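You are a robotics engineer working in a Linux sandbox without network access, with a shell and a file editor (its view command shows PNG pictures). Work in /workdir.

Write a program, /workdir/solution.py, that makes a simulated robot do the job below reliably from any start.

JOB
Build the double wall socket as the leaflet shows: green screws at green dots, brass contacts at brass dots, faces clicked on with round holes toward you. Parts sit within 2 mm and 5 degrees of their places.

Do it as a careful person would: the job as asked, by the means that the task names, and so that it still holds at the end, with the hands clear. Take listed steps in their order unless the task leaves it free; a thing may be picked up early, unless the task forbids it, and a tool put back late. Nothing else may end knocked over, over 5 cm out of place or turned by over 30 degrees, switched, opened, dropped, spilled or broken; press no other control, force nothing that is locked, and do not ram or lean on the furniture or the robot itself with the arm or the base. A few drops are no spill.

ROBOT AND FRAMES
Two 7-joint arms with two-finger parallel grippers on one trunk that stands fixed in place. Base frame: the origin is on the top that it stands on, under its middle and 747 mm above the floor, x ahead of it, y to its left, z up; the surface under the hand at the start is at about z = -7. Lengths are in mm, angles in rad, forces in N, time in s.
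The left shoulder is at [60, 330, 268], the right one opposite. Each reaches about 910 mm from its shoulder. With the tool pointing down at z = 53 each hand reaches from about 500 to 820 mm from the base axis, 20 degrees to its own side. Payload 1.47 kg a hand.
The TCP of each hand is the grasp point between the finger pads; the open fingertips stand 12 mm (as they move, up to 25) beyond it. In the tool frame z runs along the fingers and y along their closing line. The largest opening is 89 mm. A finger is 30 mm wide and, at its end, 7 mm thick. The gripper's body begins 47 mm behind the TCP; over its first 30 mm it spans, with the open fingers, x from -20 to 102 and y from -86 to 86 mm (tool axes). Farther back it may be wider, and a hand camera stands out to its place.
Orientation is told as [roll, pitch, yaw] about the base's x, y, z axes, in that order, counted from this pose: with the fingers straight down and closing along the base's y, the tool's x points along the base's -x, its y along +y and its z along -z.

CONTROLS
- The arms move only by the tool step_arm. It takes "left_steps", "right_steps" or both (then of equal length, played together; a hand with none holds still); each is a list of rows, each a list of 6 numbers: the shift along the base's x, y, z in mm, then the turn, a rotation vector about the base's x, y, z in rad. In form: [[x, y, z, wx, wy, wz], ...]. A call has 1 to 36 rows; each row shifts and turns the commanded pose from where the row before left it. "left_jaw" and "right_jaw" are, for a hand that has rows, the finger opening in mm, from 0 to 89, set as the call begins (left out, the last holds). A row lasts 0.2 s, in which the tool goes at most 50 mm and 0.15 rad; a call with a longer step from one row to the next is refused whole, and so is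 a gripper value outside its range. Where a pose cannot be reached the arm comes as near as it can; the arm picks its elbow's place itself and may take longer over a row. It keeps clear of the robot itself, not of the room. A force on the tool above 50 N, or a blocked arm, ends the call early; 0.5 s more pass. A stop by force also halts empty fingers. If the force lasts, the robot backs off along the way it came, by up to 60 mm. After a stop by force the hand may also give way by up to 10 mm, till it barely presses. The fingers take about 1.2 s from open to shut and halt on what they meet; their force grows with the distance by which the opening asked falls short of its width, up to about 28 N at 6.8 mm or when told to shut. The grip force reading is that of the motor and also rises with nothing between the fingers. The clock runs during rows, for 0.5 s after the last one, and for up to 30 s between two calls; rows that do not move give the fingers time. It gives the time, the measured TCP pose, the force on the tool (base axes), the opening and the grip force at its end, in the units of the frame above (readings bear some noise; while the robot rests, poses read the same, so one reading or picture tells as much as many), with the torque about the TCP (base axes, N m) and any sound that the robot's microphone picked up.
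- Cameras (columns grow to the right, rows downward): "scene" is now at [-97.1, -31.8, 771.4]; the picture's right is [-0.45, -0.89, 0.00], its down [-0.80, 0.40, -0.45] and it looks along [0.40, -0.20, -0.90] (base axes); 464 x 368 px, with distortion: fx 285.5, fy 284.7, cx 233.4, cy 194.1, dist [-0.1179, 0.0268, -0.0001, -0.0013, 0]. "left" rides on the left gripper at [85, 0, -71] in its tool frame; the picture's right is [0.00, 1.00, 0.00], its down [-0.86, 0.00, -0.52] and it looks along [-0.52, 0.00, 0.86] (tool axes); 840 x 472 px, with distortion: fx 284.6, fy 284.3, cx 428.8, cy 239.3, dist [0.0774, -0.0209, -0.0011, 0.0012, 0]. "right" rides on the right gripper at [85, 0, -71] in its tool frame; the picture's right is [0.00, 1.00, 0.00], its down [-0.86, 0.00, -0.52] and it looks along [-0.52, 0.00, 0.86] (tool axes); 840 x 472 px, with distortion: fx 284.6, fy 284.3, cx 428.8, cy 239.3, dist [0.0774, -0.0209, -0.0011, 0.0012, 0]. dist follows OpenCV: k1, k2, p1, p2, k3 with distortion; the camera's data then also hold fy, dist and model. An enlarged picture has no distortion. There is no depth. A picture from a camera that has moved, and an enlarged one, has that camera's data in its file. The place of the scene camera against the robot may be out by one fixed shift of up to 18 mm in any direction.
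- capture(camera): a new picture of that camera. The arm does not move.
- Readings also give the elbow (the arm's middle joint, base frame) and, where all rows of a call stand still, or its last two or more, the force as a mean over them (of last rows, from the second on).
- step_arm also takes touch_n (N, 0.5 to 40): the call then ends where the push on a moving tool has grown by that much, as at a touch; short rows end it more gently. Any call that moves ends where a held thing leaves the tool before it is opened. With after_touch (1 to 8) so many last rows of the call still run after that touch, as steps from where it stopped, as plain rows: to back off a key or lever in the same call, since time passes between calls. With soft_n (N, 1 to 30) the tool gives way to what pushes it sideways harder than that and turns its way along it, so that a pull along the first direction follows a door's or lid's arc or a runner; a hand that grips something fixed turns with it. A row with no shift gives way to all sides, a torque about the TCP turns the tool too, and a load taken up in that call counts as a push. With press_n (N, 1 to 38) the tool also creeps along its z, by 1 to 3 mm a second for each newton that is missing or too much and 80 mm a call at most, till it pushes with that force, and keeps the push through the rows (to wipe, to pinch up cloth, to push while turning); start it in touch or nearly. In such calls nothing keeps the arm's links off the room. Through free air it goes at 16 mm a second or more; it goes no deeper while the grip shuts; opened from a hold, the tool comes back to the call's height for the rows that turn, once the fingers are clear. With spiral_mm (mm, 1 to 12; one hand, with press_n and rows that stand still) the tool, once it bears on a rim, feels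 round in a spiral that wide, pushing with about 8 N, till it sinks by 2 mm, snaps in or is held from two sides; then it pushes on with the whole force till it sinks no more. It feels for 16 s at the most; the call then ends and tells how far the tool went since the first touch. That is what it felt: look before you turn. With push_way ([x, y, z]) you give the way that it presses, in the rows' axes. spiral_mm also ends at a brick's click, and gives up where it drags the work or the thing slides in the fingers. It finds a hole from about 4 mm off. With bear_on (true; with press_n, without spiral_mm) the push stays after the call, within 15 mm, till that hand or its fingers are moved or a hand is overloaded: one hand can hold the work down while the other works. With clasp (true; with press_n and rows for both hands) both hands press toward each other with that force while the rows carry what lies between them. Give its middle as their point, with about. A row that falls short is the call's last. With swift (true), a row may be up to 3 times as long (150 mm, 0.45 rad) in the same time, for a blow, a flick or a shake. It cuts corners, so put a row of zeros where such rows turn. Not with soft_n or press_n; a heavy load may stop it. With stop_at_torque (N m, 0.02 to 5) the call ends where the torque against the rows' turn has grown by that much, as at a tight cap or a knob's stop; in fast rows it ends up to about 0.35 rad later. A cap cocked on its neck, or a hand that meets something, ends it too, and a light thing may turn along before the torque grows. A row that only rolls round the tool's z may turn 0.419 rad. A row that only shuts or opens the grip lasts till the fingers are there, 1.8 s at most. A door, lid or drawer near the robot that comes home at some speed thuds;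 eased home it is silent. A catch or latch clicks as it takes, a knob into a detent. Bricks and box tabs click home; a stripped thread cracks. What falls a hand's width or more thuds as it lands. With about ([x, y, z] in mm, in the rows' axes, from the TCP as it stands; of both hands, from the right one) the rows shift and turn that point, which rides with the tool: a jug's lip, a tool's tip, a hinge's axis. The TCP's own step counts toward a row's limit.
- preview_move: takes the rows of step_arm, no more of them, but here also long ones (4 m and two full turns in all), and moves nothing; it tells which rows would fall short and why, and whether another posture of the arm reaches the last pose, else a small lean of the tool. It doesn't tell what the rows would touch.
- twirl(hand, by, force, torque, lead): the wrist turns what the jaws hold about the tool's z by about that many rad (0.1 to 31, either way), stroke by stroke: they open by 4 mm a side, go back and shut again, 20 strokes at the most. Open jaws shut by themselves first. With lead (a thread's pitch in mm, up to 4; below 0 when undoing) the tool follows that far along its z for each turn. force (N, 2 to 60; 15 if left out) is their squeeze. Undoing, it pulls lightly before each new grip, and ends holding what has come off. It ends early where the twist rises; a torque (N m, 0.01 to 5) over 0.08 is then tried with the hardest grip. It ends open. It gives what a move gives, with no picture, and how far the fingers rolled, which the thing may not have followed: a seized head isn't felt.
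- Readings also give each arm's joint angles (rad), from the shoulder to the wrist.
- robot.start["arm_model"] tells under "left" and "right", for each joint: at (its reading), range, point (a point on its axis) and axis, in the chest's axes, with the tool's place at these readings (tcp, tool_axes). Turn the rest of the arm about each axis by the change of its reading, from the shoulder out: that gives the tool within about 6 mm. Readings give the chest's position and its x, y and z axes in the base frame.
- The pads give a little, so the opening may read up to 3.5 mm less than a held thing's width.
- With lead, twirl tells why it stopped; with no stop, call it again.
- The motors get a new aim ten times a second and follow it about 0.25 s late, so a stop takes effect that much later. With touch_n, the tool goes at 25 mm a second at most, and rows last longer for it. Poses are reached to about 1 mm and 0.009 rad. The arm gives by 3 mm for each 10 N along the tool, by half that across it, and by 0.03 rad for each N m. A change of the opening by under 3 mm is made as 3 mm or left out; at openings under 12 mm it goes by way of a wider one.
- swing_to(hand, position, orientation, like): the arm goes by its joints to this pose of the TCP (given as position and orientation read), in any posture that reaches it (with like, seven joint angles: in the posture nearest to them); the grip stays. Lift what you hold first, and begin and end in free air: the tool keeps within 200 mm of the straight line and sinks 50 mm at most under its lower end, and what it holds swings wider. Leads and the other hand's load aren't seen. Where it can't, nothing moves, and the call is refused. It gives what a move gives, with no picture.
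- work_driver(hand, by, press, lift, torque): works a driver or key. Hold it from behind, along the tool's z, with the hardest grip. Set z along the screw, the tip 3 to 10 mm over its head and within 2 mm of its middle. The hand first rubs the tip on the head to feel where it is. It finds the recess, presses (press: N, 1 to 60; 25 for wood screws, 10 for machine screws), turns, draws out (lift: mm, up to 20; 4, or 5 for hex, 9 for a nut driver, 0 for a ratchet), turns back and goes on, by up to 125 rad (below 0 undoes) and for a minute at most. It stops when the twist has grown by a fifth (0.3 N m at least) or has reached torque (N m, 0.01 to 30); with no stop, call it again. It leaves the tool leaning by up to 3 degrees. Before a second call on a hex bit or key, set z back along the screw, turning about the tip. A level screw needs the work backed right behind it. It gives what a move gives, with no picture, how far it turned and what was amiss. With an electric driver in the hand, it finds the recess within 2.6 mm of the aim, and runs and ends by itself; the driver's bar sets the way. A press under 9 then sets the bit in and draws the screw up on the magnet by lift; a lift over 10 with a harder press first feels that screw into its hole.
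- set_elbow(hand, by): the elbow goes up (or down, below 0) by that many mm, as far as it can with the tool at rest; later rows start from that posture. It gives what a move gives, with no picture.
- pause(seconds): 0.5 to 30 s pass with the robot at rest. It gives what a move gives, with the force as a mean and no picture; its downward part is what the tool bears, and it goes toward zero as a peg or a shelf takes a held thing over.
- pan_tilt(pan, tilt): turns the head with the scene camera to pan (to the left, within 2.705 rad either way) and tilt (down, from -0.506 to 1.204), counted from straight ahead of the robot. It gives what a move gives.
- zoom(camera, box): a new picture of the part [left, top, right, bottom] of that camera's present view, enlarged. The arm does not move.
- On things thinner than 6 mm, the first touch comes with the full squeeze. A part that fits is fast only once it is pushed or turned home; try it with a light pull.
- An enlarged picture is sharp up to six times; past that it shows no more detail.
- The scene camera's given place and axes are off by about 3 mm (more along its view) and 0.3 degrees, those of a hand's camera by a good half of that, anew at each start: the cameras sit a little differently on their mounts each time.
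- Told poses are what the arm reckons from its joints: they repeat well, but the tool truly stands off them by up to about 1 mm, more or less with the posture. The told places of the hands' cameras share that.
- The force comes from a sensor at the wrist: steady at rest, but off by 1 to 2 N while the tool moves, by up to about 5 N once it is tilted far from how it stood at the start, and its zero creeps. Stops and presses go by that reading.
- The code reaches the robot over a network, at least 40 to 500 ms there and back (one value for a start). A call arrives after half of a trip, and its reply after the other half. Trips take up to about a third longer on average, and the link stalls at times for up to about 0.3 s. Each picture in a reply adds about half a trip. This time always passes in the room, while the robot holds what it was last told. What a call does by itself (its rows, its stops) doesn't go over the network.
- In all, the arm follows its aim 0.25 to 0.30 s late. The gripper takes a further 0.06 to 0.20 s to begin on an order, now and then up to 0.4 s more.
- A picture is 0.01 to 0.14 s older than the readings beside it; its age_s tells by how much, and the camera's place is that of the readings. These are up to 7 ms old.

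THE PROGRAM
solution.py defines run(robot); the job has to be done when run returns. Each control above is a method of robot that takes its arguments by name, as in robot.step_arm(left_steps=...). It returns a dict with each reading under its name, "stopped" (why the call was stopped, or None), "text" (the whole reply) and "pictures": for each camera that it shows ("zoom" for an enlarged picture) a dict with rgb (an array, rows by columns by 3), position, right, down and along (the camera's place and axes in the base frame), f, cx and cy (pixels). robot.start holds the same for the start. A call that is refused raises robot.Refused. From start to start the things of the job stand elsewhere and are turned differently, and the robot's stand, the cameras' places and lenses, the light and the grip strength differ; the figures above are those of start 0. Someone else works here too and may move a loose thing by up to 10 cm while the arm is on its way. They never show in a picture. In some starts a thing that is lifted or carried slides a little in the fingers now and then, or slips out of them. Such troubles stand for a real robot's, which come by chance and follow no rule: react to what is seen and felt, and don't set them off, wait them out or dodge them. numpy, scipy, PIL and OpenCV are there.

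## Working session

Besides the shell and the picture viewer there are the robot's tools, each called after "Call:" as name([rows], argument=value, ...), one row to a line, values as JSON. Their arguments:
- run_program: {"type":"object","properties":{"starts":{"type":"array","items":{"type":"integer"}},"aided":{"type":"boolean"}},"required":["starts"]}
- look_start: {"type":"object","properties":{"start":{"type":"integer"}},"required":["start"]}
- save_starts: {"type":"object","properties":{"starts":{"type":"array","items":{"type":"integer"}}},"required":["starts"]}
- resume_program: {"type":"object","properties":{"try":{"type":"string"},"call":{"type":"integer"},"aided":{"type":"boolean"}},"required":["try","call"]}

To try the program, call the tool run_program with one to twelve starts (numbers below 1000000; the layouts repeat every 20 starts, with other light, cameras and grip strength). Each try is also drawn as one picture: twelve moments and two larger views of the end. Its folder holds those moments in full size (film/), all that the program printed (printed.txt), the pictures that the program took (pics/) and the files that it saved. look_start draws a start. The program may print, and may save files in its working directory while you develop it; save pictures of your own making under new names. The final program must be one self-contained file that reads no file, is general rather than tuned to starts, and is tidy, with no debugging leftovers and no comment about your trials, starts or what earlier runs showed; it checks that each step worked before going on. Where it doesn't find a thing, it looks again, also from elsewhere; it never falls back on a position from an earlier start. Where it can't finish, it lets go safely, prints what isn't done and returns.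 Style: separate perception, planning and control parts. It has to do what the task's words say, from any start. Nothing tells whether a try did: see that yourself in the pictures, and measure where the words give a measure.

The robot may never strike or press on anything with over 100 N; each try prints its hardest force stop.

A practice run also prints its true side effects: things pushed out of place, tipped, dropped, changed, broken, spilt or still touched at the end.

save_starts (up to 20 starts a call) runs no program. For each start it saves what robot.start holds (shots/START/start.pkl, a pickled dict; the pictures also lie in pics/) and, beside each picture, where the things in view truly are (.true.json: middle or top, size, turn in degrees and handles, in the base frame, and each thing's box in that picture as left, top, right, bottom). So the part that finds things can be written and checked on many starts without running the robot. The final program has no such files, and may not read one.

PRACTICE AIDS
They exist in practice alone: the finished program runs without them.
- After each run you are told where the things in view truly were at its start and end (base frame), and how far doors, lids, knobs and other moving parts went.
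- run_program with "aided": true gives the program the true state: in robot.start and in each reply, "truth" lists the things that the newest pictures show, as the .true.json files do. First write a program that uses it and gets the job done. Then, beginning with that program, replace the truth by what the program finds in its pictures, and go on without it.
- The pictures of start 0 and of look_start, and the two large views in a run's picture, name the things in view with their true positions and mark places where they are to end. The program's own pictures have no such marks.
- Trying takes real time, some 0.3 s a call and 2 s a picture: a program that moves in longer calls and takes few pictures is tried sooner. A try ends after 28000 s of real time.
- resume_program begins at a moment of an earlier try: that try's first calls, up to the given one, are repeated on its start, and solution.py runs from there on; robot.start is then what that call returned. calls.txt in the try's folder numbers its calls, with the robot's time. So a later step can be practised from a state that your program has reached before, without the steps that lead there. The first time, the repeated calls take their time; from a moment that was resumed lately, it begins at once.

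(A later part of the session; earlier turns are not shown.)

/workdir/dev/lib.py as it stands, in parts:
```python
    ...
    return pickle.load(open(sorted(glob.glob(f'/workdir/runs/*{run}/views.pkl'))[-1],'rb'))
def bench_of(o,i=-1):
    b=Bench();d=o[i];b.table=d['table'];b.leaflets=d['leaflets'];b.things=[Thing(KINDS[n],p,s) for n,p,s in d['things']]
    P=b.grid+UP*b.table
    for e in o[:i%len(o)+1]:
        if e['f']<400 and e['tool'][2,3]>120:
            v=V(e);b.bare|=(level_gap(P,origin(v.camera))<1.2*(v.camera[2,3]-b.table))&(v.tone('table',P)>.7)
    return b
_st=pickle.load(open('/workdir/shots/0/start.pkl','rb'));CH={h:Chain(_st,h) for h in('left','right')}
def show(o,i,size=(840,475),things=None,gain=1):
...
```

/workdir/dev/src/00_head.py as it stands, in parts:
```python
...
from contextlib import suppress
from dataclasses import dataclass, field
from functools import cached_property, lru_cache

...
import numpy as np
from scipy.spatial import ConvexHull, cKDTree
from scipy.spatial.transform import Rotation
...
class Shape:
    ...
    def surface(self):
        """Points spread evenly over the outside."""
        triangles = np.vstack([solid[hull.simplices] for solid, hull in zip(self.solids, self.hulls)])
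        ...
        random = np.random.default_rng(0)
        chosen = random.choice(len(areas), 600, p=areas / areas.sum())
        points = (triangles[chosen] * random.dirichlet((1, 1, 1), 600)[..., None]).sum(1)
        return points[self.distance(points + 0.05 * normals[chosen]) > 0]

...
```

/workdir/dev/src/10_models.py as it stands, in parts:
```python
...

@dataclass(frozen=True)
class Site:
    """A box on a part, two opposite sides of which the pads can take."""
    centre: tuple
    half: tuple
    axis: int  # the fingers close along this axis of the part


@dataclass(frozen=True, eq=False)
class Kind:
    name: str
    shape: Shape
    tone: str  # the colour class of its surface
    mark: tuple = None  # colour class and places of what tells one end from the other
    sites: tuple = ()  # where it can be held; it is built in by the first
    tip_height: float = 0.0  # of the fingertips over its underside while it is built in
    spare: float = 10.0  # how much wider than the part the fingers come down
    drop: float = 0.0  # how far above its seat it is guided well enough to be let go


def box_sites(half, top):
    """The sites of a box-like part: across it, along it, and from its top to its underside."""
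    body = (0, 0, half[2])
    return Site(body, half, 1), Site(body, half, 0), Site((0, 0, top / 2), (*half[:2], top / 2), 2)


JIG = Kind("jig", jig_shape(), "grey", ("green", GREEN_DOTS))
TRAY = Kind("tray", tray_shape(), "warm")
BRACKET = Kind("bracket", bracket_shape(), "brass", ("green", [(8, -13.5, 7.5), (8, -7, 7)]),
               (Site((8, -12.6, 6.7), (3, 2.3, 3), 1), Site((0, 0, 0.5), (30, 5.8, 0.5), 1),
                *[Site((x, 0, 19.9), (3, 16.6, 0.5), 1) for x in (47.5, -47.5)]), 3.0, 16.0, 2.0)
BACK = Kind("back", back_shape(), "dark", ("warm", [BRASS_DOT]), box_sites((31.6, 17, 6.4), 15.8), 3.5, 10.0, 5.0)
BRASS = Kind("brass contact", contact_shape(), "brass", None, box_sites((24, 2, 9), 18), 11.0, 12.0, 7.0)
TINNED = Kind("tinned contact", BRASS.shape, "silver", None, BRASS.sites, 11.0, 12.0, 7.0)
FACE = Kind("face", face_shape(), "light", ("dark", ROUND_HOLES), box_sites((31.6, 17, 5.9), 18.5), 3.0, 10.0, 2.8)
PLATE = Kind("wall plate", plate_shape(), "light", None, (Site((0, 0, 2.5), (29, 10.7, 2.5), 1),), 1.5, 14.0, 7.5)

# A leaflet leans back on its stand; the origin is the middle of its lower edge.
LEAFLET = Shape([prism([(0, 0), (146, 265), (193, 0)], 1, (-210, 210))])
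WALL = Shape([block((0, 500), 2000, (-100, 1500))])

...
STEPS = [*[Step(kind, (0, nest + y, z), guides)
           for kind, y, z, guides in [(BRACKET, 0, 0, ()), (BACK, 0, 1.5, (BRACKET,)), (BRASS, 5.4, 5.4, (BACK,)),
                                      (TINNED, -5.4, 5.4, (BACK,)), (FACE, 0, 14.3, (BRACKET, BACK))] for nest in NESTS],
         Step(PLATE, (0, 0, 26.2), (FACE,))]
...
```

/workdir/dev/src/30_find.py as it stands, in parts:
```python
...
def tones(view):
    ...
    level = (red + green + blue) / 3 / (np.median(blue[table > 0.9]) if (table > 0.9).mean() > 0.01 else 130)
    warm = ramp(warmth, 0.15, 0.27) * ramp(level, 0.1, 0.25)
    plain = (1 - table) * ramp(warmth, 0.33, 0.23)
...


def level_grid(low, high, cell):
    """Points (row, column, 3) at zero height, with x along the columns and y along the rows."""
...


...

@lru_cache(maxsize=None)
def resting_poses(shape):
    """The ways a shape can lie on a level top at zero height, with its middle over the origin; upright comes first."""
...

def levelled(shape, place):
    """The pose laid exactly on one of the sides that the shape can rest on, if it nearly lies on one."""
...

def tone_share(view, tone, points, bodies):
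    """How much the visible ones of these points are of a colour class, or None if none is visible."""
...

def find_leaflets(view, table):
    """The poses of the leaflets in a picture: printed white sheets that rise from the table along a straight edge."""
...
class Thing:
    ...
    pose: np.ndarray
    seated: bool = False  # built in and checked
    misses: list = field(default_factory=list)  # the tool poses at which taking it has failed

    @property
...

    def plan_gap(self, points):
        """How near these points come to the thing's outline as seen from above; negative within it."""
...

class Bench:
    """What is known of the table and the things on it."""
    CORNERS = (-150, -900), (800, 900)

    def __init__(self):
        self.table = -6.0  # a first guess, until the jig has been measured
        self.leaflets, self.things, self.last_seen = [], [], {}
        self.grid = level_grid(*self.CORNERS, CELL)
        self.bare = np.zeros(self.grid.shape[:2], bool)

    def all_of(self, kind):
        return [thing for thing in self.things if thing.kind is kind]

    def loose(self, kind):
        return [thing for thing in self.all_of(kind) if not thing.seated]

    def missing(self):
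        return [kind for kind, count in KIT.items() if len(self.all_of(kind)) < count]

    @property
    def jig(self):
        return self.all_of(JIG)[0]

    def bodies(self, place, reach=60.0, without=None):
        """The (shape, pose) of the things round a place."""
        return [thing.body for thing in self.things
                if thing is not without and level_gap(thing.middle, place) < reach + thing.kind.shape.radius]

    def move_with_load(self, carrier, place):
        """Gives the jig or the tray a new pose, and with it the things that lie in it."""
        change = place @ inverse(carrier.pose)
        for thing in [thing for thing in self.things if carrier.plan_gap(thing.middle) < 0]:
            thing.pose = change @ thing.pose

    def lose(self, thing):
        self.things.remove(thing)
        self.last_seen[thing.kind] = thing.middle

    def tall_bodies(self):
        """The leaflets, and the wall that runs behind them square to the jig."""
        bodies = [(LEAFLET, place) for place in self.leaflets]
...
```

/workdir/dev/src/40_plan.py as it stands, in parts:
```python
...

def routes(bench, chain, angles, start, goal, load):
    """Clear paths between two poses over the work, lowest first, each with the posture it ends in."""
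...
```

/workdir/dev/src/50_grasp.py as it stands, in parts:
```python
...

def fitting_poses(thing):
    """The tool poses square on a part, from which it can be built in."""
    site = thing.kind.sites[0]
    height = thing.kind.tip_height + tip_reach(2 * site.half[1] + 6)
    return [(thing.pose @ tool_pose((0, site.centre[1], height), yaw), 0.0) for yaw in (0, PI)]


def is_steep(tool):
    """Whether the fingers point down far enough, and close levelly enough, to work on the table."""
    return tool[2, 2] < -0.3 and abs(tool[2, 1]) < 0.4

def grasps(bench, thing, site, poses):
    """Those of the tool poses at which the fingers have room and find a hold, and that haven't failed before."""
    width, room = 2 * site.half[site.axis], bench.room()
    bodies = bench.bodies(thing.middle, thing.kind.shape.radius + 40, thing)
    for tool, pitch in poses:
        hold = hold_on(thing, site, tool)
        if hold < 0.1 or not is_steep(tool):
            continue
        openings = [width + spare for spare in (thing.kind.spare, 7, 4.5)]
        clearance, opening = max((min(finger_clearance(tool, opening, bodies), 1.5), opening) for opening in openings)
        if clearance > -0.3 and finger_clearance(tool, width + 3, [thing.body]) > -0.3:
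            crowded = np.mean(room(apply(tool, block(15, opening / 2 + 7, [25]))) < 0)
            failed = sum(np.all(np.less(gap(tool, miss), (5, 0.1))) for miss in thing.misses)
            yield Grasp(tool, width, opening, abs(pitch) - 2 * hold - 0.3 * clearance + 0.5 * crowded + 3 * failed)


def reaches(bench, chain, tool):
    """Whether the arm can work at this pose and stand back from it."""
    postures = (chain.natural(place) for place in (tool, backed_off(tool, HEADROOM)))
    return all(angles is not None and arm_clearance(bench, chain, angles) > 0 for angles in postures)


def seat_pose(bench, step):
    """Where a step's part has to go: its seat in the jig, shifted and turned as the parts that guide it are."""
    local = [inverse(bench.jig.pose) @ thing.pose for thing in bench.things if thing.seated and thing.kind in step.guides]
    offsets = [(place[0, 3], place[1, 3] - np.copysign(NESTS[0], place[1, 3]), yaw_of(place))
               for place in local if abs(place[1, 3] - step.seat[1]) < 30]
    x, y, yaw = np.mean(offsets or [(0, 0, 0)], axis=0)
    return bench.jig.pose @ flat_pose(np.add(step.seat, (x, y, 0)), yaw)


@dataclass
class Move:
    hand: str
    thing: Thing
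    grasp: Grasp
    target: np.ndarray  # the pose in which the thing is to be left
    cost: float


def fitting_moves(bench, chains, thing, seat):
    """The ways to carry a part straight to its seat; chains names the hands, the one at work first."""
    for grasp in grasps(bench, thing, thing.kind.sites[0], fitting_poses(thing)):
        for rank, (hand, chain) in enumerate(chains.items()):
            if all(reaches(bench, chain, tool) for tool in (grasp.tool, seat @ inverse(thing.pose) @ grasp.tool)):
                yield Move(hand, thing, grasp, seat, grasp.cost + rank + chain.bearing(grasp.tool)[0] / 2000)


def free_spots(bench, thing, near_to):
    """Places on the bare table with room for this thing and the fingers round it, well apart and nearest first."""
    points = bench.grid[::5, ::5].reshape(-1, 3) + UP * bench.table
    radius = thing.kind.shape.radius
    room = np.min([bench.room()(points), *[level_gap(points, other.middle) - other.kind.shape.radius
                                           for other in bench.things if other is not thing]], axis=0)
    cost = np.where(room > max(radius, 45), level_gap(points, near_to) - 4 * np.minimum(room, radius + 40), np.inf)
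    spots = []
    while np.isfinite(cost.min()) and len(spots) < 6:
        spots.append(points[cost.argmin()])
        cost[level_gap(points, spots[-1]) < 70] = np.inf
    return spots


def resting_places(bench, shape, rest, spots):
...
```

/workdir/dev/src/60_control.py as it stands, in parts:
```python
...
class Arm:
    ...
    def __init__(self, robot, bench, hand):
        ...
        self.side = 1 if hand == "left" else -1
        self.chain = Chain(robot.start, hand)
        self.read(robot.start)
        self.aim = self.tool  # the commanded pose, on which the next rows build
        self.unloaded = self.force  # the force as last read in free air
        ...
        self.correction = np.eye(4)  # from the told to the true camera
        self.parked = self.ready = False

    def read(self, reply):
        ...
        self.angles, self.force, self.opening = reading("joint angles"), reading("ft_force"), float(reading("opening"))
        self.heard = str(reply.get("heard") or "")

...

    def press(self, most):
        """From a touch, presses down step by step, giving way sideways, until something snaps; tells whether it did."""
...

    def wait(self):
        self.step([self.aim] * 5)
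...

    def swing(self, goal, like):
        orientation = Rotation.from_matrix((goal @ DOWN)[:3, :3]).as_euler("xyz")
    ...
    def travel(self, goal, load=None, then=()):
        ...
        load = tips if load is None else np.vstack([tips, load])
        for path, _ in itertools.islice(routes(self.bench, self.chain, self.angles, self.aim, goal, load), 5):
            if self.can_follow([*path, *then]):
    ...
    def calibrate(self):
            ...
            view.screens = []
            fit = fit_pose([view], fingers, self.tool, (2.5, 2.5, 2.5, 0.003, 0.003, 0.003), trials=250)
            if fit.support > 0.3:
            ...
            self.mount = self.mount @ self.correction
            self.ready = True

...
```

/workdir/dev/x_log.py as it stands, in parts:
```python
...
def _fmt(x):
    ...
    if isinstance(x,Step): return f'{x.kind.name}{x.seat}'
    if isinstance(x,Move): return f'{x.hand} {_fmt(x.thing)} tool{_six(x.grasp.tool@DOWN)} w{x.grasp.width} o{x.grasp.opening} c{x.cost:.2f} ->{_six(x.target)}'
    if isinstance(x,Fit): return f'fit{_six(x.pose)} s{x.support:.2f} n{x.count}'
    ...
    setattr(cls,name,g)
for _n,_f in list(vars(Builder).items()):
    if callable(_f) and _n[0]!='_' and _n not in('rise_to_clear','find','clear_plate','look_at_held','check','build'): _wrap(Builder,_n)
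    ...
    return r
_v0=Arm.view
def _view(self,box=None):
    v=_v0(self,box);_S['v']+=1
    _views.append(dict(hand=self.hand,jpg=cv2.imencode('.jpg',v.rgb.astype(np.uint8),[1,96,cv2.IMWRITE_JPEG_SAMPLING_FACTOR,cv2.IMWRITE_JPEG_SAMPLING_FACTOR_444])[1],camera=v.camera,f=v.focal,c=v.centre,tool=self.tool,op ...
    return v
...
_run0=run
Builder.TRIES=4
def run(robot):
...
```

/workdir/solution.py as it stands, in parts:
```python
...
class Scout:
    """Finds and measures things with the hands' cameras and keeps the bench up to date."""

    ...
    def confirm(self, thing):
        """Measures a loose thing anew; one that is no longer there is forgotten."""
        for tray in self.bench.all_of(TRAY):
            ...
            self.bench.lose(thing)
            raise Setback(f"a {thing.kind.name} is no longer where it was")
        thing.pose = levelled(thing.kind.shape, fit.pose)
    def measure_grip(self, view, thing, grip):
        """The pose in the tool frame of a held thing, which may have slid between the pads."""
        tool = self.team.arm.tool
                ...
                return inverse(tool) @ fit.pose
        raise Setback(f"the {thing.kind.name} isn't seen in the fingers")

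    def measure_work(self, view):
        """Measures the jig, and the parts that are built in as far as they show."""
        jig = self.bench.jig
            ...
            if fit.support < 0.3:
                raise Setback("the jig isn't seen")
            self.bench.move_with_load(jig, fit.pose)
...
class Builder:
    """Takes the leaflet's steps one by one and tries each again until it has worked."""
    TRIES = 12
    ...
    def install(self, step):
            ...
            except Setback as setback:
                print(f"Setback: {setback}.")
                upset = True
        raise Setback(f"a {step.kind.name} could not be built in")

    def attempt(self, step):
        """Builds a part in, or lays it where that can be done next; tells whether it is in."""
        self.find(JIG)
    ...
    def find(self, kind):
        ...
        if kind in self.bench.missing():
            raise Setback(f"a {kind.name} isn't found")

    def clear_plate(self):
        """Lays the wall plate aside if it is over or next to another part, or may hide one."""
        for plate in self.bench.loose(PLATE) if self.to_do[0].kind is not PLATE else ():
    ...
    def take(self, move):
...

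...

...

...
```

```bash
cd /workdir/runs; for k in jig bracket back face; do echo "== $k"; cat 01[5-7]_*/log.txt | grep "looks $k True" | sed 's/.*mark //' | sort -n | tr '\n' ' ' | cut -c1-400; echo;  cat 01[5-7]_*/log.txt | grep "looks $k False" | sed 's/.*mark //' | sort -n -r | tr '\n' ' ' | cut -c1-200; echo; done; cat /workdir/dev/t_tone.py /workdir/dev/t_held.py
```

```text
== jig
1.00 1.00 1.00 1.00 1.00 1.00 1.00 1.00 


== bracket
0.41 0.50 0.50 0.50 0.51 0.52 0.57 0.58 0.60 0.75 0.83 0.98 1.00 1.00 1.00 1.00 1.00 1.00 1.00 1.00 1.00 1.00 1.00 1.00 1.00 1.00 1.00 1.00 1.00 

0.00 0.00 0.00 0.00 0.00 0.00 -0.00 

== back
0.00 1.00 1.00 1.00 1.00 1.00 1.00 1.00 1.00 1.00 1.00 1.00 1.00 1.00 1.00 1.00 1.00 1.00 1.00 1.00 1.00 1.00 1.00 1.00 1.00 1.00 1.00 


== face
-0.27 0.00 0.98 1.00 1.00 1.00 1.00 1.00 1.00 1.00 1.00 1.00 1.00 1.00 1.00 1.00 1.00 1.00 1.00 1.00 

1.00 1.00 1.00 0.62 0.57 0.50 0.39 0.00 0.00 0.00 -0.40 -0.42 

from lib import *
import collections
for run in sorted(glob.glob('../runs/017*')):
    o=pickle.load(open(run+'/views.pkl','rb'));R=collections.defaultdict(list)
    for i,d in enumerate(o[:-1]):
        old=[(n,p) for n,p,s in d['things']]
        new=[(n,p) for n,p,s in o[i+1]['things']]
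        if d['f']<500: continue
        v=V(d);th=new if len(new)>len(old) else old
        r,g,b=cv2.split(v.smooth);tb=v.tones['table']>.9
        if tb.mean()<.01: continue
        ref=np.median(v.smooth[tb],0);R['table'].append(ref)
        for n,p in th:
            sh=KINDS[n].shape;P=sh.surface;P=P[(sh.distance(P+[0,0,.3])>.25)];P=apply(p,P)
            P=P[v.sees(P,[(KINDS[m].shape,q) for m,q in th])]
            if len(P)>25:
                c=np.median(look_up(v.smooth,v.project(P)[None])[0],0);R[n].append(((c[0]-c[2])/(c[0]+c[2]+10),c.mean()/ref[2],c.mean()))
    print(run[-8:],'table',np.percentile(R.pop('table'),[5,50,95],axis=0).round().tolist())
    for n,x in R.items():
        x=np.array(x);print(f'   {n[:8]:8s} n{len(x):3d} warmth',np.percentile(x[:,0],[0,10,50,90,100]),'level',np.percentile(x[:,1],[0,10,50,90,100]))
from lib import *
import re
for s in (8,7,10,12,19):
    o=load(f'017_start{s}');L=open(f'../runs/017_start{s}/log.txt').read().split('\n')
    jz=np.median([t[1][2,3] for d in o[50:] for t in d['things'] if t[0]=='jig']);first=False
    for i,l in enumerate(L):
        if '<feel False' in l: tz=eval(re.search(r'tool (\[.*?\])',l)[1])[2];first=True
        if '>measure_grip' in l and 'contact' in l and first:
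            first=False;n=int(re.search(r'v(\d+)',l)[1]);v=V(o[n]);T=o[n]['tool'];gz=tz-(jz-6.3);out=[]
            for dz,sp in((0,(1.2,.3,.4,.006,.02,.006)),(2,(3,.3,3,.006,.1,.006)),(-2,(3,.3,3,.006,.1,.006))):
                f=fit_pose([v],BRASS.shape,T@pose((0,0,gz+dz))@DOWN,sp,axes=T,trials=300);g=inverse(T)@f.pose@DOWN
                out.append(f"x{g[0,3]:5.2f} y{g[1,3]:5.2f} dz{g[2,3]-gz:5.2f} p{six(g)[4]:5.1f} s{f.support:.2f}")
            print(s,n,' | '.join(out),f.count)
```

```bash
cd /workdir/dev; cat > /tmp/t2.py <<'E'
import sys; sys.path.insert(0,'/workdir/dev')
from lib import *
for k in (BRACKET,BACK,BRASS,FACE,PLATE):
    sh=k.shape;planes=np.unique(ConvexHull(sh.corners).equations.round(3),axis=0)
    vol=np.array([h.volume for h in sh.hulls]);com=(vol[:,None]*np.array([s.mean(0) for s in sh.solids])).sum(0)/vol.sum()
    print(k.name,sh.middle,com)
    for p in resting_poses(sh):
        P=apply(p,sh.corners);foot=P[P[:,2]<.15];c=apply(p,com)
        try: eq=ConvexHull(foot[:,:2]).equations;m=-(eq[:,:2]@c[:2]+eq[:,2]).max()/c[2]
        except Exception: m=0
        print('   up',p[2,:3],'h',P[:,2].max().round(1),'margin',round(m,2))
E
python3 /tmp/t2.py; cd ../runs; for k in bracket back "brass contact" face; do echo $k; cat 017_*/log.txt | awk '/>measure_work/{f=1} /<measure_work/{f=0} f' | grep "fit $k" | sed 's/.* s\([0-9.]*\) n\([0-9]*\).*/\1 \2/' | awk '$2>60{print $1}' | sort -n | awk '{a[NR]=$1} END{print a[1],a[2],a[3],a[int(NR*.1)],a[int(NR/2)],NR}'; done
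```

```text
bracket [ 0.   0.  10.2] [ 0.78 -1.12 10.3 ]
   up [0. 0. 1.] h 20.4 margin 0.67
   up [0.13 0.81 0.56] h 40.7 margin -0.03
   up [0. 1. 0.] h 33.2 margin -0.59
   up [-0.  0. -1.] h 20.4 margin 1.53
   up [ 0.   -0.87  0.49] h 29.5 margin 0.51
back [0.   0.   7.91] [-0.35  0.58  7.42]
   up [0. 0. 1.] h 15.8 margin 2.22
   up [1. 0. 0.] h 63.2 margin 0.17
   up [0. 1. 0.] h 34.1 margin 0.31
   up [-0.  0. -1.] h 15.8 margin 1.58
   up [ 0. -1.  0.] h 34.1 margin 0.33
   up [-1.  0.  0.] h 63.2 margin 0.17
brass contact [0.   0.   8.75] [-0.   -0.    8.49]
   up [0. 0. 1.] h 17.5 margin 0.24
   up [0. 1. 0.] h 4.1 margin 4.18
   up [-0.  0. -1.] h 17.5 margin 0.23
   up [ 0. -1.  0.] h 4.1 margin 4.18
face [0.   0.   9.23] [-0.    0.    8.94]
   up [0. 0. 1.] h 18.5 margin 1.91
   up [0. 1. 0.] h 34.1 margin 0.17
   up [ 0.    0.91 -0.41] h 35.9 margin 0.1
   up [-0.  0. -1.] h 18.5 margin 1.42
   up [ 0.   -0.91 -0.41] h 35.9 margin 0.1
   up [ 0. -1.  0.] h 34.1 margin 0.17
wall plate [0.  0.  2.5] [0.  0.  2.5]
   up [0. 0. 1.] h 5.0 margin 23.2
   up [-0.  0. -1.] h 5.0 margin 23.2
bracket
0.54 0.55 0.55 0.58 0.64 188
back
0.28 0.33 0.33 0.53 0.60 145
brass contact
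0.46 0.47 0.51 0.54 0.60 116
face
0.64 0.72   0.64 2
```

```bash
cd /workdir/dev; cp -r src /tmp/src_017; python3 - <<'E'
from lay import *
for s in range(20):
    L=layout(s);t0=min(t['foot_top_z'][0] for t in L if 'foot_top_z' in t)
    print(s,[(t['name'],t['foot_top_z'][1]-t0,t['tilt']) for t in L if 'foot_top_z' in t and t['name']!='leaflet' and (t['foot_top_z'][1]-t0>26 or t['name']=='wall plate')])
print(sorted({t['name'] for s in range(20) for t in layout(s)}))
E
```

```text
0 [('wall plate', 27.0, 1)]
1 [('wall plate', 24.0, 0)]
2 [('wall plate', 5.0, 0)]
3 [('wall plate', 27.0, 1)]
4 [('wall plate', 29.0, 8)]
5 [('wall plate', 24.0, 9)]
6 [('wall plate', 26.0, 10)]
7 [('wall plate', 38.0, 11)]
8 [('wall plate', 5.0, 0)]
9 [('wall plate', 24.0, 0)]
10 [('wall plate', 32.0, 11)]
11 [('wall plate', 29.0, 11)]
12 [('wall plate', 30.0, 12)]
13 [('wall plate', 44.0, 13)]
14 [('wall plate', 23.0, 0)]
15 [('wall plate', 29.0, 3)]
16 [('wall plate', 23.0, 0)]
17 [('wall plate', 5.0, 0)]
18 [('wall plate', 18.0, 6)]
19 [('wall plate', 5.0, 0)]
['bare zinc bracket', 'brass contact', 'leaflet', 'socket back', 'socket bracket', 'socket face', 'tinned contact', 'wall plate', 'zinc bracket']
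```

```bash
cd /workdir/dev; python3 - <<'E'
from ed import *
sub("from scipy.spatial import ConvexHull, cKDTree","from scipy.spatial import ConvexHull")
sub("from dataclasses import dataclass, field","from dataclasses import dataclass, field, replace")
sub('''        """Points spread evenly over the outside."""''','''        """Points spread evenly over the outside, and the normals there."""''')
sub('''        chosen = random.choice(len(areas), 600, p=areas / areas.sum())
        points = (triangles[chosen] * random.dirichlet((1, 1, 1), 600)[..., None]).sum(1)
        return points[self.distance(points + 0.05 * normals[chosen]) > 0]''','''        chosen = random.choice(len(areas), 3000, p=areas / areas.sum())
        points = (triangles[chosen] * random.dirichlet((1, 1, 1), 3000)[..., None]).sum(1)
        outside = self.distance(points + 0.05 * normals[chosen]) > 0
        return points[outside], normals[chosen][outside]''')

# ---- models
between('''@dataclass(frozen=True, eq=False)
class Kind:''','''# A leaflet leans back''','''@dataclass(frozen=True)
class Handling:
    """How a part is held and built in."""
    sites: tuple  # where it can be held; it is built in by the first
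    tip_height: float  # of the fingertips over its underside
    spare: float  # how much wider than the part the fingers come down
    release: float  # how far over its seat it is let go, unless it touches before
    guided: float  # from this height over its seat it finds its way alone
    slides: tuple = (0,)  # how far from the middle of the first site it may be held


@dataclass(frozen=True, eq=False)
class Kind:
    name: str
    shape: Shape
    tone: str  # the colour class that its surface has in any light
    proof: str  # the colour class that tells it from things of like shape
    mark: tuple = None  # colour class and places of what tells one end from the other
    handling: Handling = None


def box_sites(half, top):
    """The sites of a box-like part: across it, along it, and from its top to its underside."""
    body = (0, 0, half[2])
    return Site(body, half, 1), Site(body, half, 0), Site((0, 0, top / 2), (*half[:2], top / 2), 2)


BRACKET_SITES = (Site((8, -12.6, 6.7), (3, 2.3, 3), 1), Site((0, 0, 0.5), (30, 5.8, 0.5), 1),
                 *[Site((x, 0, 19.9), (3, 16.6, 0.5), 1) for x in (47.5, -47.5)], Site((0, 0, 9.7), (33.4, 5.8, 9.7), 0))
PLATE_SITES = (Site((0, 0, 2.5), (29, 10.7, 2.5), 1), *[Site((0, y, 2.5), (29, 9.3, 2.5), 1) for y in (50.7, -50.7)])

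JIG = Kind("jig", jig_shape(), "grey", "grey", ("green", GREEN_DOTS))
TRAY = Kind("tray", tray_shape(), "warm", "warm")
BRACKET = Kind("bracket", bracket_shape(), "brass", "warm", ("green", [(8, -13.5, 7.5), (8, -7, 7)]),
               Handling(BRACKET_SITES, tip_height=3, spare=16, release=0.6, guided=2.2))
BACK = Kind("back", back_shape(), "dark", "dark", ("warm", [BRASS_DOT]),
            Handling(box_sites((31.6, 17, 6.4), 15.8), tip_height=3.5, spare=10, release=0.8, guided=4))
BRASS = Kind("brass contact", contact_shape(), "brass", "yellow", None,
             Handling(box_sites((24, 2, 8.75), 17.5), tip_height=11, spare=12, release=2, guided=7))
TINNED = Kind("tinned contact", BRASS.shape, "plain", "plain", None, replace(BRASS.handling, release=7, guided=8.4))
FACE = Kind("face", face_shape(), "light", "light", ("dark", ROUND_HOLES),
            Handling(box_sites((31.6, 17, 5.9), 18.5), tip_height=3, spare=10, release=-2, guided=2.8, slides=(0, 10, -10)))
PLATE = Kind("wall plate", plate_shape(), "light", "light", None,
             Handling(PLATE_SITES, tip_height=1.5, spare=14, release=2, guided=7.5, slides=(0, 12, -12)))
CONTACTS = (BRASS, TINNED)

''')
sub('''         for kind, y, z, guides in [(BRACKET, 0, 0, ()), (BACK, 0, 1.5, (BRACKET,)), (BRASS, 5.4, 5.4, (BACK,)),
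                                      (TINNED, -5.4, 5.4, (BACK,)), (FACE, 0, 14.3, (BRACKET, BACK))] for nest in NESTS],''','''         for kind, y, z, guides in [(BRACKET, 0, 0, (JIG,)), (BACK, 0, 1.5, (JIG, BRACKET)), (BRASS, 5.4, 5.4, (BACK,)),
                                      (TINNED, -5.4, 5.4, (BACK,)), (FACE, 0, 14.3, (BRACKET, BACK))] for nest in NESTS],''')

# ---- fit
between('''@dataclass
class Fit:''',None,'''@dataclass
class Guess:
    pose: np.ndarray
    spread: tuple  # the expected error along and about the axes
    depth: float = 0.0  # a further error along the line of sight
    axes: np.ndarray = field(default_factory=pose)


@dataclass
class Fit:
    pose: np.ndarray
    support: float  # the share of the visible lines that the picture confirms
    count: int  # the number of visible line points


def fit_pose(view, shape, guess, screens=(), trials=240):
    """Lays a shape's lines on the edges in a picture; screens are (shape, pose) bodies that may stand in the way.

    Many trial poses are drawn to the nearest edges and the best supported one is kept.
    """
    sight = np.r_[unit(origin(guess.pose) - origin(view.camera)), 0, 0, 0]
    errors = np.vstack([np.diag(guess.spread) @ np.kron(np.eye(2), guess.axes[:3, :3].T), guess.depth * sight])
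    errors = errors @ np.kron(np.eye(2), guess.pose[:3, :3])
    size = np.linalg.norm([*np.multiply(guess.spread, np.repeat([1, shape.radius / 2], 3)), guess.depth / 6])
    stiffness = 6.0 * np.linalg.inv(errors.T @ errors)
    random = np.random.default_rng(1)
    fit = Fit(guess.pose, 0.0, 0)
    for share, number, most in ((1.0, trials, 260), (0.3, trials // 3, 320), (0.0, 1, 900)):
        scan = EdgeScan(view, shape, fit.pose, screens, 2.2 * size * share + 1, most)
        if len(scan.chosen) < 12:
            return Fit(fit.pose, 0.0, 0)
        products = (scan.jacobian[:, :, None] * scan.jacobian[:, None]).reshape(-1, 36)
        home = twist_of(inverse(fit.pose) @ guess.pose)
        twists = random.normal(size=(number, 7)) @ errors * share
        twists[0] = 0
        for width in np.geomspace(np.clip(0.25 * size * share, 0.25, 1.2), 0.13, 8):
            aim, weight = scan.match(twists, width)
            normal = (weight @ products).reshape(-1, 6, 6) + stiffness
            twists = np.linalg.solve(normal, ((weight * aim) @ scan.jacobian + stiffness @ home)[..., None])[..., 0]
        supports = scan.match(twists, 0.2)[1].mean(1)
        best = np.argmax(supports - 0.0005 * ((twists - home) @ stiffness * (twists - home)).sum(1))
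        fit = Fit(fit.pose @ pose(twists[best, :3], twists[best, 3:]), float(supports[best]), len(scan.chosen))
    return fit


def fit_either(view, shape, likely, unlikely, screens=()):
    """The fit from the likely guess, unless the picture clearly speaks for the other one."""
    first, second = [fit_pose(view, shape, guess, screens) for guess in (likely, unlikely)]
    return second if second.support > first.support + 0.07 else first

''')

# ---- find
between('''    warm = ramp(warmth, 0.15, 0.27)''','''def level_grid''','''    lit, plain = ramp(level, 0.1, 0.25), (1 - table) * ramp(warmth, 0.33, 0.23)
    ink = cv2.morphologyEx(level, cv2.MORPH_BLACKHAT, np.ones((9, 9))) * plain
    return {"table": table,
            "plain": plain,
            "dark": plain * ramp(level, 1.1, 0.6),
            "light": plain * ramp(level, 0.55, 0.9),
            "grey": plain * ramp(warmth, 0.14, 0.06) * ramp(level, 1.65, 1.35),
            "print": plain * ramp(cv2.blur(ink, (41, 41)), 0.03, 0.06),
            "warm": lit * ramp(warmth, 0.13, 0.25),
            "yellow": lit * ramp(warmth, 0.3, 0.45),
            "brass": np.maximum(ramp(warmth, 0.0, 0.2), ramp(level, 1.15, 1.4)),
            "green": ramp((green - red) / (green + red + 10), 0.06, 0.2) * ramp(green - 0.75 * blue, 0, 8)}


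''')
between('''def levelled(shape, place):''','''@lru_cache(maxsize=None)
def stencil''','''def nearest_rest(shape, place):
    return int(np.argmax([place[2, :3] @ rest[2, :3] for rest in resting_poses(shape)]))


def turned(shape, place, turn):
    """The pose turned about the shape's middle by a rotation vector in base axes."""
    middle = apply(place, shape.middle)
    return pose(middle, turn) @ shifted(place, -middle)


def set_down(shape, place, floor, eye):
    """The pose laid on its nearest resting side and slid along the line of sight until it lies on a floor."""
    up = place[:3, :3] @ resting_poses(shape)[nearest_rest(shape, place)][2, :3]
    place = turned(shape, place, unit(np.cross(up, UP)) * np.arccos(min(up[2], 1)))
    sight = apply(place, shape.middle) - eye
    return shifted(place, sight * (floor - apply(place, shape.corners)[:, 2].min()) / sight[2])


''')
between('''def tone_share(view, tone, points, bodies):''','''def find_leaflets''','''def top_share(view, tone, shape, place, bodies):
    """How much the visible upper sides of a shape are of a colour class. Other sides mirror what lies round them."""
    points, normals = shape.surface
    points = apply(place, points[normals @ place[2, :3] > 0.45][:250])
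    points = points[view.sees(points, [*bodies, (shape, place)])]
    return float(view.tone(tone, points[None]).mean()) if len(points) else 0.0


def mark_evidence(view, kind, place):
    """From -1 to 1: whether the part's mark is seen where this pose puts it rather than where half a turn would."""
    if kind.mark is None or tilt_of(place) > 0.6:
        return 0.5
    tone, points = kind.mark
    points = (np.array(points)[:, None] + block(0.7, 0.7, [0])).reshape(-1, 3)
    here, there = [view.tone(tone, apply(place @ flat_pose((0, 0, 0), yaw), points)[None]).mean() for yaw in (0, PI)]
    return float(here - there)


def fit_lying(view, kind, guess, floor, bodies):
    """Fits a thing that most likely rests on this floor. A contact is too small for a picture to tell its distance."""
    if floor is None:
        return fit_pose(view, kind.shape, guess, bodies)
    x, y, *_, yaw = guess.spread
    resting = Guess(set_down(kind.shape, guess.pose, floor, origin(view.camera)),
                    (x, y, 0.1 if kind in CONTACTS else 0.6, 0.002, 0.002, yaw))
    return fit_either(view, kind.shape, resting, guess, bodies)


def looks_right(view, kind, fit, bodies, known):
    """Whether outline, colour and mark are those of this kind. Less is asked of a thing that is known to lie there."""
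    tone, share, mark = (kind.tone, 0.25, -0.2) if known else (kind.proof, 0.45, 0.2)
    return (fit.support > 0.38 and fit.count > 60 and mark_evidence(view, kind, fit.pose) > mark
            and top_share(view, tone, kind.shape, fit.pose, bodies) > share)


def recognise(view, kind, guesses, floor, bodies, known=False):
    """The fit of a thing of this kind that explains most of what is seen about these guesses, or None."""
    fits = [fit_lying(view, kind, guess, floor, bodies) for guess in guesses]
    return max((fit for fit in fits if looks_right(view, kind, fit, bodies, known)),
               key=lambda fit: (fit.support - 0.3) * fit.count, default=None)


''')
sub('''    seated: bool = False  # built in and checked
    misses: list = field(default_factory=list)  # the tool poses at which taking it has failed
''','''    step: Step = None  # in which it has been built in
''')
between('''class Bench:''',None,'''class Bench:
    """What is known of the table and the things on it."""
    CORNERS = (-150, -900), (800, 900)
    LEVELS = (0, 10, 20, 130)  # heights over the table at which empty space is mapped

    def __init__(self):
        self.table = -6.0  # a first guess, until the jig has been measured
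        self.leaflets, self.things = [], []
        self.last_seen = {}  # for a kind, where one of its parts was lost
        self.misses = []  # the (hand, tool pose) of the grasps that have failed in the present step
        self.grid = level_grid(*self.CORNERS, CELL)
        self.empty = np.zeros((len(self.LEVELS), *self.grid.shape[:2]), bool)

    def all_of(self, kind):
        return [thing for thing in self.things if thing.kind is kind]

    def loose(self, kind):
        return [thing for thing in self.all_of(kind) if not thing.step]

    def built_in(self):
        return [thing for thing in self.things if thing.step]

    def missing(self):
        return [kind for kind, count in KIT.items() if len(self.all_of(kind)) < count]

    def to_do(self):
        return [step for step in STEPS if all(thing.step is not step for thing in self.things)]

    @property
    def jig(self):
        return self.all_of(JIG)[0]

    def tray_under(self, thing):
        return next((tray for tray in self.all_of(TRAY) if thing.kind in CONTACTS and tray.plan_gap(thing.middle) < 0), None)

    def floor_under(self, thing):
        """The height that a thing most likely rests at. The jig has none: it is what tells the table's height."""
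        tray = self.tray_under(thing)
        return tray.pose[2, 3] if tray else None if thing.kind is JIG else self.table

    def round(self, thing, reach=60.0):
        """The (shape, pose) of the other things round a thing."""
        return [other.body for other in self.things
                if other is not thing and level_gap(other.middle, thing.middle) < reach + other.kind.shape.radius]

    def put(self, thing, place):
        """Gives a thing a new pose; what lies in the jig or the tray goes along."""
        change = place @ inverse(thing.pose)
        for other in [other for other in self.things if self.tray_under(other) is thing or other.step and thing.kind is JIG]:
            other.pose = change @ other.pose
        thing.pose = place
        if thing.kind is JIG:
            self.table = apply(place, (0, 0, JIG.shape.corners[:, 2].min()))[2]

    def lose(self, thing):
        self.things.remove(thing)
        self.last_seen[thing.kind] = thing.middle

    def forget_loose(self):
        self.things = self.all_of(JIG) + self.built_in()

    def tall_bodies(self):
        """The leaflets, and the wall that runs behind them square to the jig."""
        bodies = [(LEAFLET, place) for place in self.leaflets]
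        for jig in self.all_of(JIG) if bodies else ():
            behind = max(apply(inverse(jig.pose) @ place, LEAFLET.corners)[:, 0].max() for place in self.leaflets)
            bodies.append((WALL, jig.pose @ pose((behind, 0, 0))))
        return bodies

    def note_surroundings(self, view):
        """Maps the space through which this picture shows the table, and adds the leaflets that aren't seen through."""
        for empty, level in zip(self.empty, self.LEVELS):
            points = self.grid + UP * (self.table + level)
            steep = level_gap(points, origin(view.camera)) < 1.2 * (view.camera[2, 3] - self.table)
            empty |= steep & (view.tone("table", points) > 0.7)
        self.leaflets += [place for place in find_leaflets(view, self.table)
                          if all(gap(place, known)[0] > 25 for known in self.leaflets)]
        sheet = [(0.55 * self.LEVELS[-1] + 15, y, 0) for y in range(-150, 151, 10)]
        self.leaflets = [place for place in self.leaflets
                         if self.read_map(self.empty[-1].astype(np.float32), apply(place, sheet)).mean() < 0.25]

    def read_map(self, values, points):
        return look_up(values, (points[None, :, :2] - self.CORNERS[0]) / CELL)[0]

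    def room(self):
        """A function that gives for points their level distance from all that isn't bare table; negative on that."""
        bare = self.empty[:-1].all(0)
        inside, outside = [cv2.distanceTransform(mask.astype(np.uint8), cv2.DIST_L2, 5) for mask in (bare, ~bare)]
        return partial(self.read_map, (inside - outside) * CELL)

''')
sub("cached_property, lru_cache","cached_property, lru_cache, partial")

# ---- plan
between('''def routes(bench''',None,'''def direct_routes(bench, chain, angles, start, goal, load):
    """Clear paths between two poses over the work, lowest first, each with the posture it ends in."""
    for level in (None, 190.0, HIGH):
        ends = [tool if level is None else at_height(tool, max(level, tool[2, 3])) for tool in (start, goal)]
        for crossing in crossings(chain, angles, *ends):
            crossing = [raised(tool, max(0, bench.table + HEADROOM - 3 - apply(tool, load)[:, 2].min()))
                        for tool in [ends[0], *crossing]]
            path = [*line(start, crossing[0], 60, 0.3), *crossing[1:], *line(crossing[-1], goal, 60, 0.3)]
            last = trace(bench, chain, angles, path, load)
            if last is not None:
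                yield path, last


def routes(bench, chain, angles, start, goal, load):
    """A few direct paths, then detours by way of open places in front of the arm."""
    for path, _ in itertools.islice(direct_routes(bench, chain, angles, start, goal, load), 0, 9, 2):
        yield path
    for share, end in itertools.product((0.3, 1.0), (start, goal)):
        halt = tool_pose((chain.base[0] + 290, share * chain.base[1], 240), yaw_and_lean(end)[0])
        for path, posture in itertools.islice(direct_routes(bench, chain, angles, start, halt, load), 1):
            for rest, _ in itertools.islice(direct_routes(bench, chain, posture, halt, goal, load), 1):
                yield path + rest
''')
sub('''        for path, _ in itertools.islice(routes(self.bench, self.chain, self.angles, self.aim, goal, load), 5):''','''        for path in routes(self.bench, self.chain, self.angles, self.aim, goal, load):''')
sub('''fit_pose([view], fingers, self.tool, (2.5, 2.5, 2.5, 0.003, 0.003, 0.003), trials=250)''','''fit_pose(view, fingers, Guess(self.tool, (2.5, 2.5, 2.5, 0.003, 0.003, 0.003)))''')

# ---- grasp
between('''def fitting_poses(thing):''','''def is_steep''','''def fitting_poses(thing):
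    """The tool poses square on a part, from which it can be built in."""
    handling = thing.kind.handling
    site = handling.sites[0]
    height = handling.tip_height + tip_reach(2 * site.half[1] + 6)
    return [(thing.pose @ tool_pose((slide, site.centre[1], height), yaw), 0.0) for slide in handling.slides for yaw in (0, PI)]


''')
between('''def grasps(bench, thing, site, poses):''','''def reaches''','''def grasps(bench, thing, site, poses):
    """Those of the tool poses at which the fingers have room and find a hold."""
    width, room = 2 * site.half[site.axis], bench.room()
    bodies = bench.round(thing, thing.kind.shape.radius + 40)
    for tool, pitch in poses:
        hold = hold_on(thing, site, tool)
        if hold < 0.1 or not is_steep(tool):
            continue
        openings = [width + spare for spare in (thing.kind.handling.spare, 7, 4.5)]
        clearance, opening = max((min(finger_clearance(tool, opening, bodies), 1.5), opening) for opening in openings)
        if clearance > -0.3 and finger_clearance(tool, width + 3, [thing.body]) > -0.3:
            tips = [(x, side * (opening / 2 + y), 25) for x in range(-15, 16, 5) for y in (2, 7) for side in (1, -1)]
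            crowded = np.mean(room(apply(tool, tips)) < 0)
            lever = level_gap(apply(tool, (0, 0, 20)), thing.middle)
            yield Grasp(tool, width, opening, abs(pitch) - 2 * hold - 0.3 * clearance + crowded + lever / 100)


def miss_cost(bench, hand, tool):
    """How much a grasp has in common with those that have failed: the hand, the place and the attitude."""
    return sum((hand == other) + np.less(gap(tool, miss), (5, 0.1)) @ [1.5, 0.5] for other, miss in bench.misses)


''')
between('''def seat_pose(bench, step):''',None,'''def seat_pose(bench, step):
    """Where a step's part has to go: its seat in the jig, shifted and turned as the parts that guide it are."""
    offsets = [(0, 0, 0)] if JIG in step.guides else []
    for thing in bench.built_in():
        if thing.kind in step.guides and abs(thing.step.seat[1] - step.seat[1]) < 30:
            offset = inverse(bench.jig.pose @ pose(thing.step.seat)) @ thing.pose
            offsets.append((*offset[:2, 3], yaw_of(offset)))
    x, y, yaw = np.mean(offsets, axis=0)
    return bench.jig.pose @ flat_pose(np.add(step.seat, (x, y, 0)), yaw)


@dataclass
class Move:
    hand: str
    thing: Thing
    grasp: Grasp
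    targets: list  # the poses in which the thing may be left, the best first
    cost: float


def fitting_moves(bench, chains, thing, seat):
    """The ways to carry a part straight to its seat; chains names the hands, the one at work first."""
    for grasp in grasps(bench, thing, thing.kind.handling.sites[0], fitting_poses(thing)):
        for rank, (hand, chain) in enumerate(chains.items()):
            if all(reaches(bench, chain, tool) for tool in (grasp.tool, seat @ inverse(thing.pose) @ grasp.tool)):
                cost = grasp.cost + 0.8 * rank + chain.bearing(grasp.tool)[0] / 2000 + miss_cost(bench, hand, grasp.tool)
                yield Move(hand, thing, grasp, [seat], cost)


def free_spots(bench, chains, thing):
    """Places on the bare table with room for this thing and the hand, well apart and the handiest first."""
    points = bench.grid[::5, ::5].reshape(-1, 3) + UP * bench.table
    radius = thing.kind.shape.radius
    room = np.min([bench.room()(points), *[other.plan_gaps(points) for other in bench.things if other is not thing]], axis=0)
    elbow_room = np.min([level_gap(points, (0, 0)), *[level_gap(points, chain.base) for chain in chains.values()],
                         *[shape.distance(apply(inverse(place), points)) + 60 for shape, place in bench.tall_bodies()]], axis=0)
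    cost = (0.5 * level_gap(points, thing.middle) + 0.5 * level_gap(points, bench.jig.middle)
            - 4 * np.minimum(room, radius + 25) - 5 * np.minimum(elbow_room, 230))
    cost[room < max(radius, 45)] = np.inf
    spots = []
    while np.isfinite(cost.min()) and len(spots) < 6:
        spots.append(points[cost.argmin()])
        cost[level_gap(points, spots[-1]) < 70] = np.inf
    return spots


def resting_places(bench, shape, rest, spots):
    """Poses in which a shape lies on a given side at these spots."""
    return [flat_pose(place, yaw_of(bench.jig.pose) + turn) @ resting_poses(shape)[rest] for place in spots for turn in TURNS]


def within_reach(bench, chain, grip, targets):
    """The first few of a thing's resting places in which the arm can leave it when it holds it with this grip."""
    def fits(tool):
        return apply(tool, block(13, 10, [24.5]))[:, 2].min() > bench.table - 1 and is_steep(tool) and reaches(bench, chain, tool)

    return list(itertools.islice((target for target in targets if fits(target @ inverse(grip))), 10))


def staging_moves(bench, chains, thing, seat):
    """The ways to lay a part on a free spot from where it can be built in, or else to lay it nearer to upright."""
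    shape, sites = thing.kind.shape, thing.kind.handling.sites
    pitches = np.radians([0, 15, -15, 25, -25, 35, -35, 45, -45, 55, -55, 65, -65])
    choices = [*grasps(bench, thing, sites[0], fitting_poses(thing))]
    for site in sites:
        if abs(thing.pose[2, site.axis]) < 0.4:
            choices += grasps(bench, thing, site, site_poses(thing, site, pitches, (0, 8, -8, 18, -18), (1.2,)))
    moves = sorted((Move(hand, thing, grasp, [], grasp.cost + 0.1 * rank + miss_cost(bench, hand, grasp.tool))
                    for grasp in choices for rank, hand in enumerate(chains)), key=lambda move: move.cost)
    spots = free_spots(bench, chains, thing)
    uprightness = [lying[2, 2] for lying in resting_poses(shape)]
    rests = [rest for rest in np.argsort(uprightness)[::-1] if rest == UPRIGHT or uprightness[rest] > thing.pose[2, 2] + 0.3]
    for rest in rests:
        targets = [target for target in resting_places(bench, shape, rest, spots)
                   if rest != UPRIGHT or any(fitting_moves(bench, chains, Thing(thing.kind, target), seat))]
        for move in moves:
            if reaches(bench, chains[move.hand], move.grasp.tool):
                move.targets = within_reach(bench, chains[move.hand], inverse(move.grasp.tool) @ thing.pose, targets)
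                if move.targets:
                    yield move

''')
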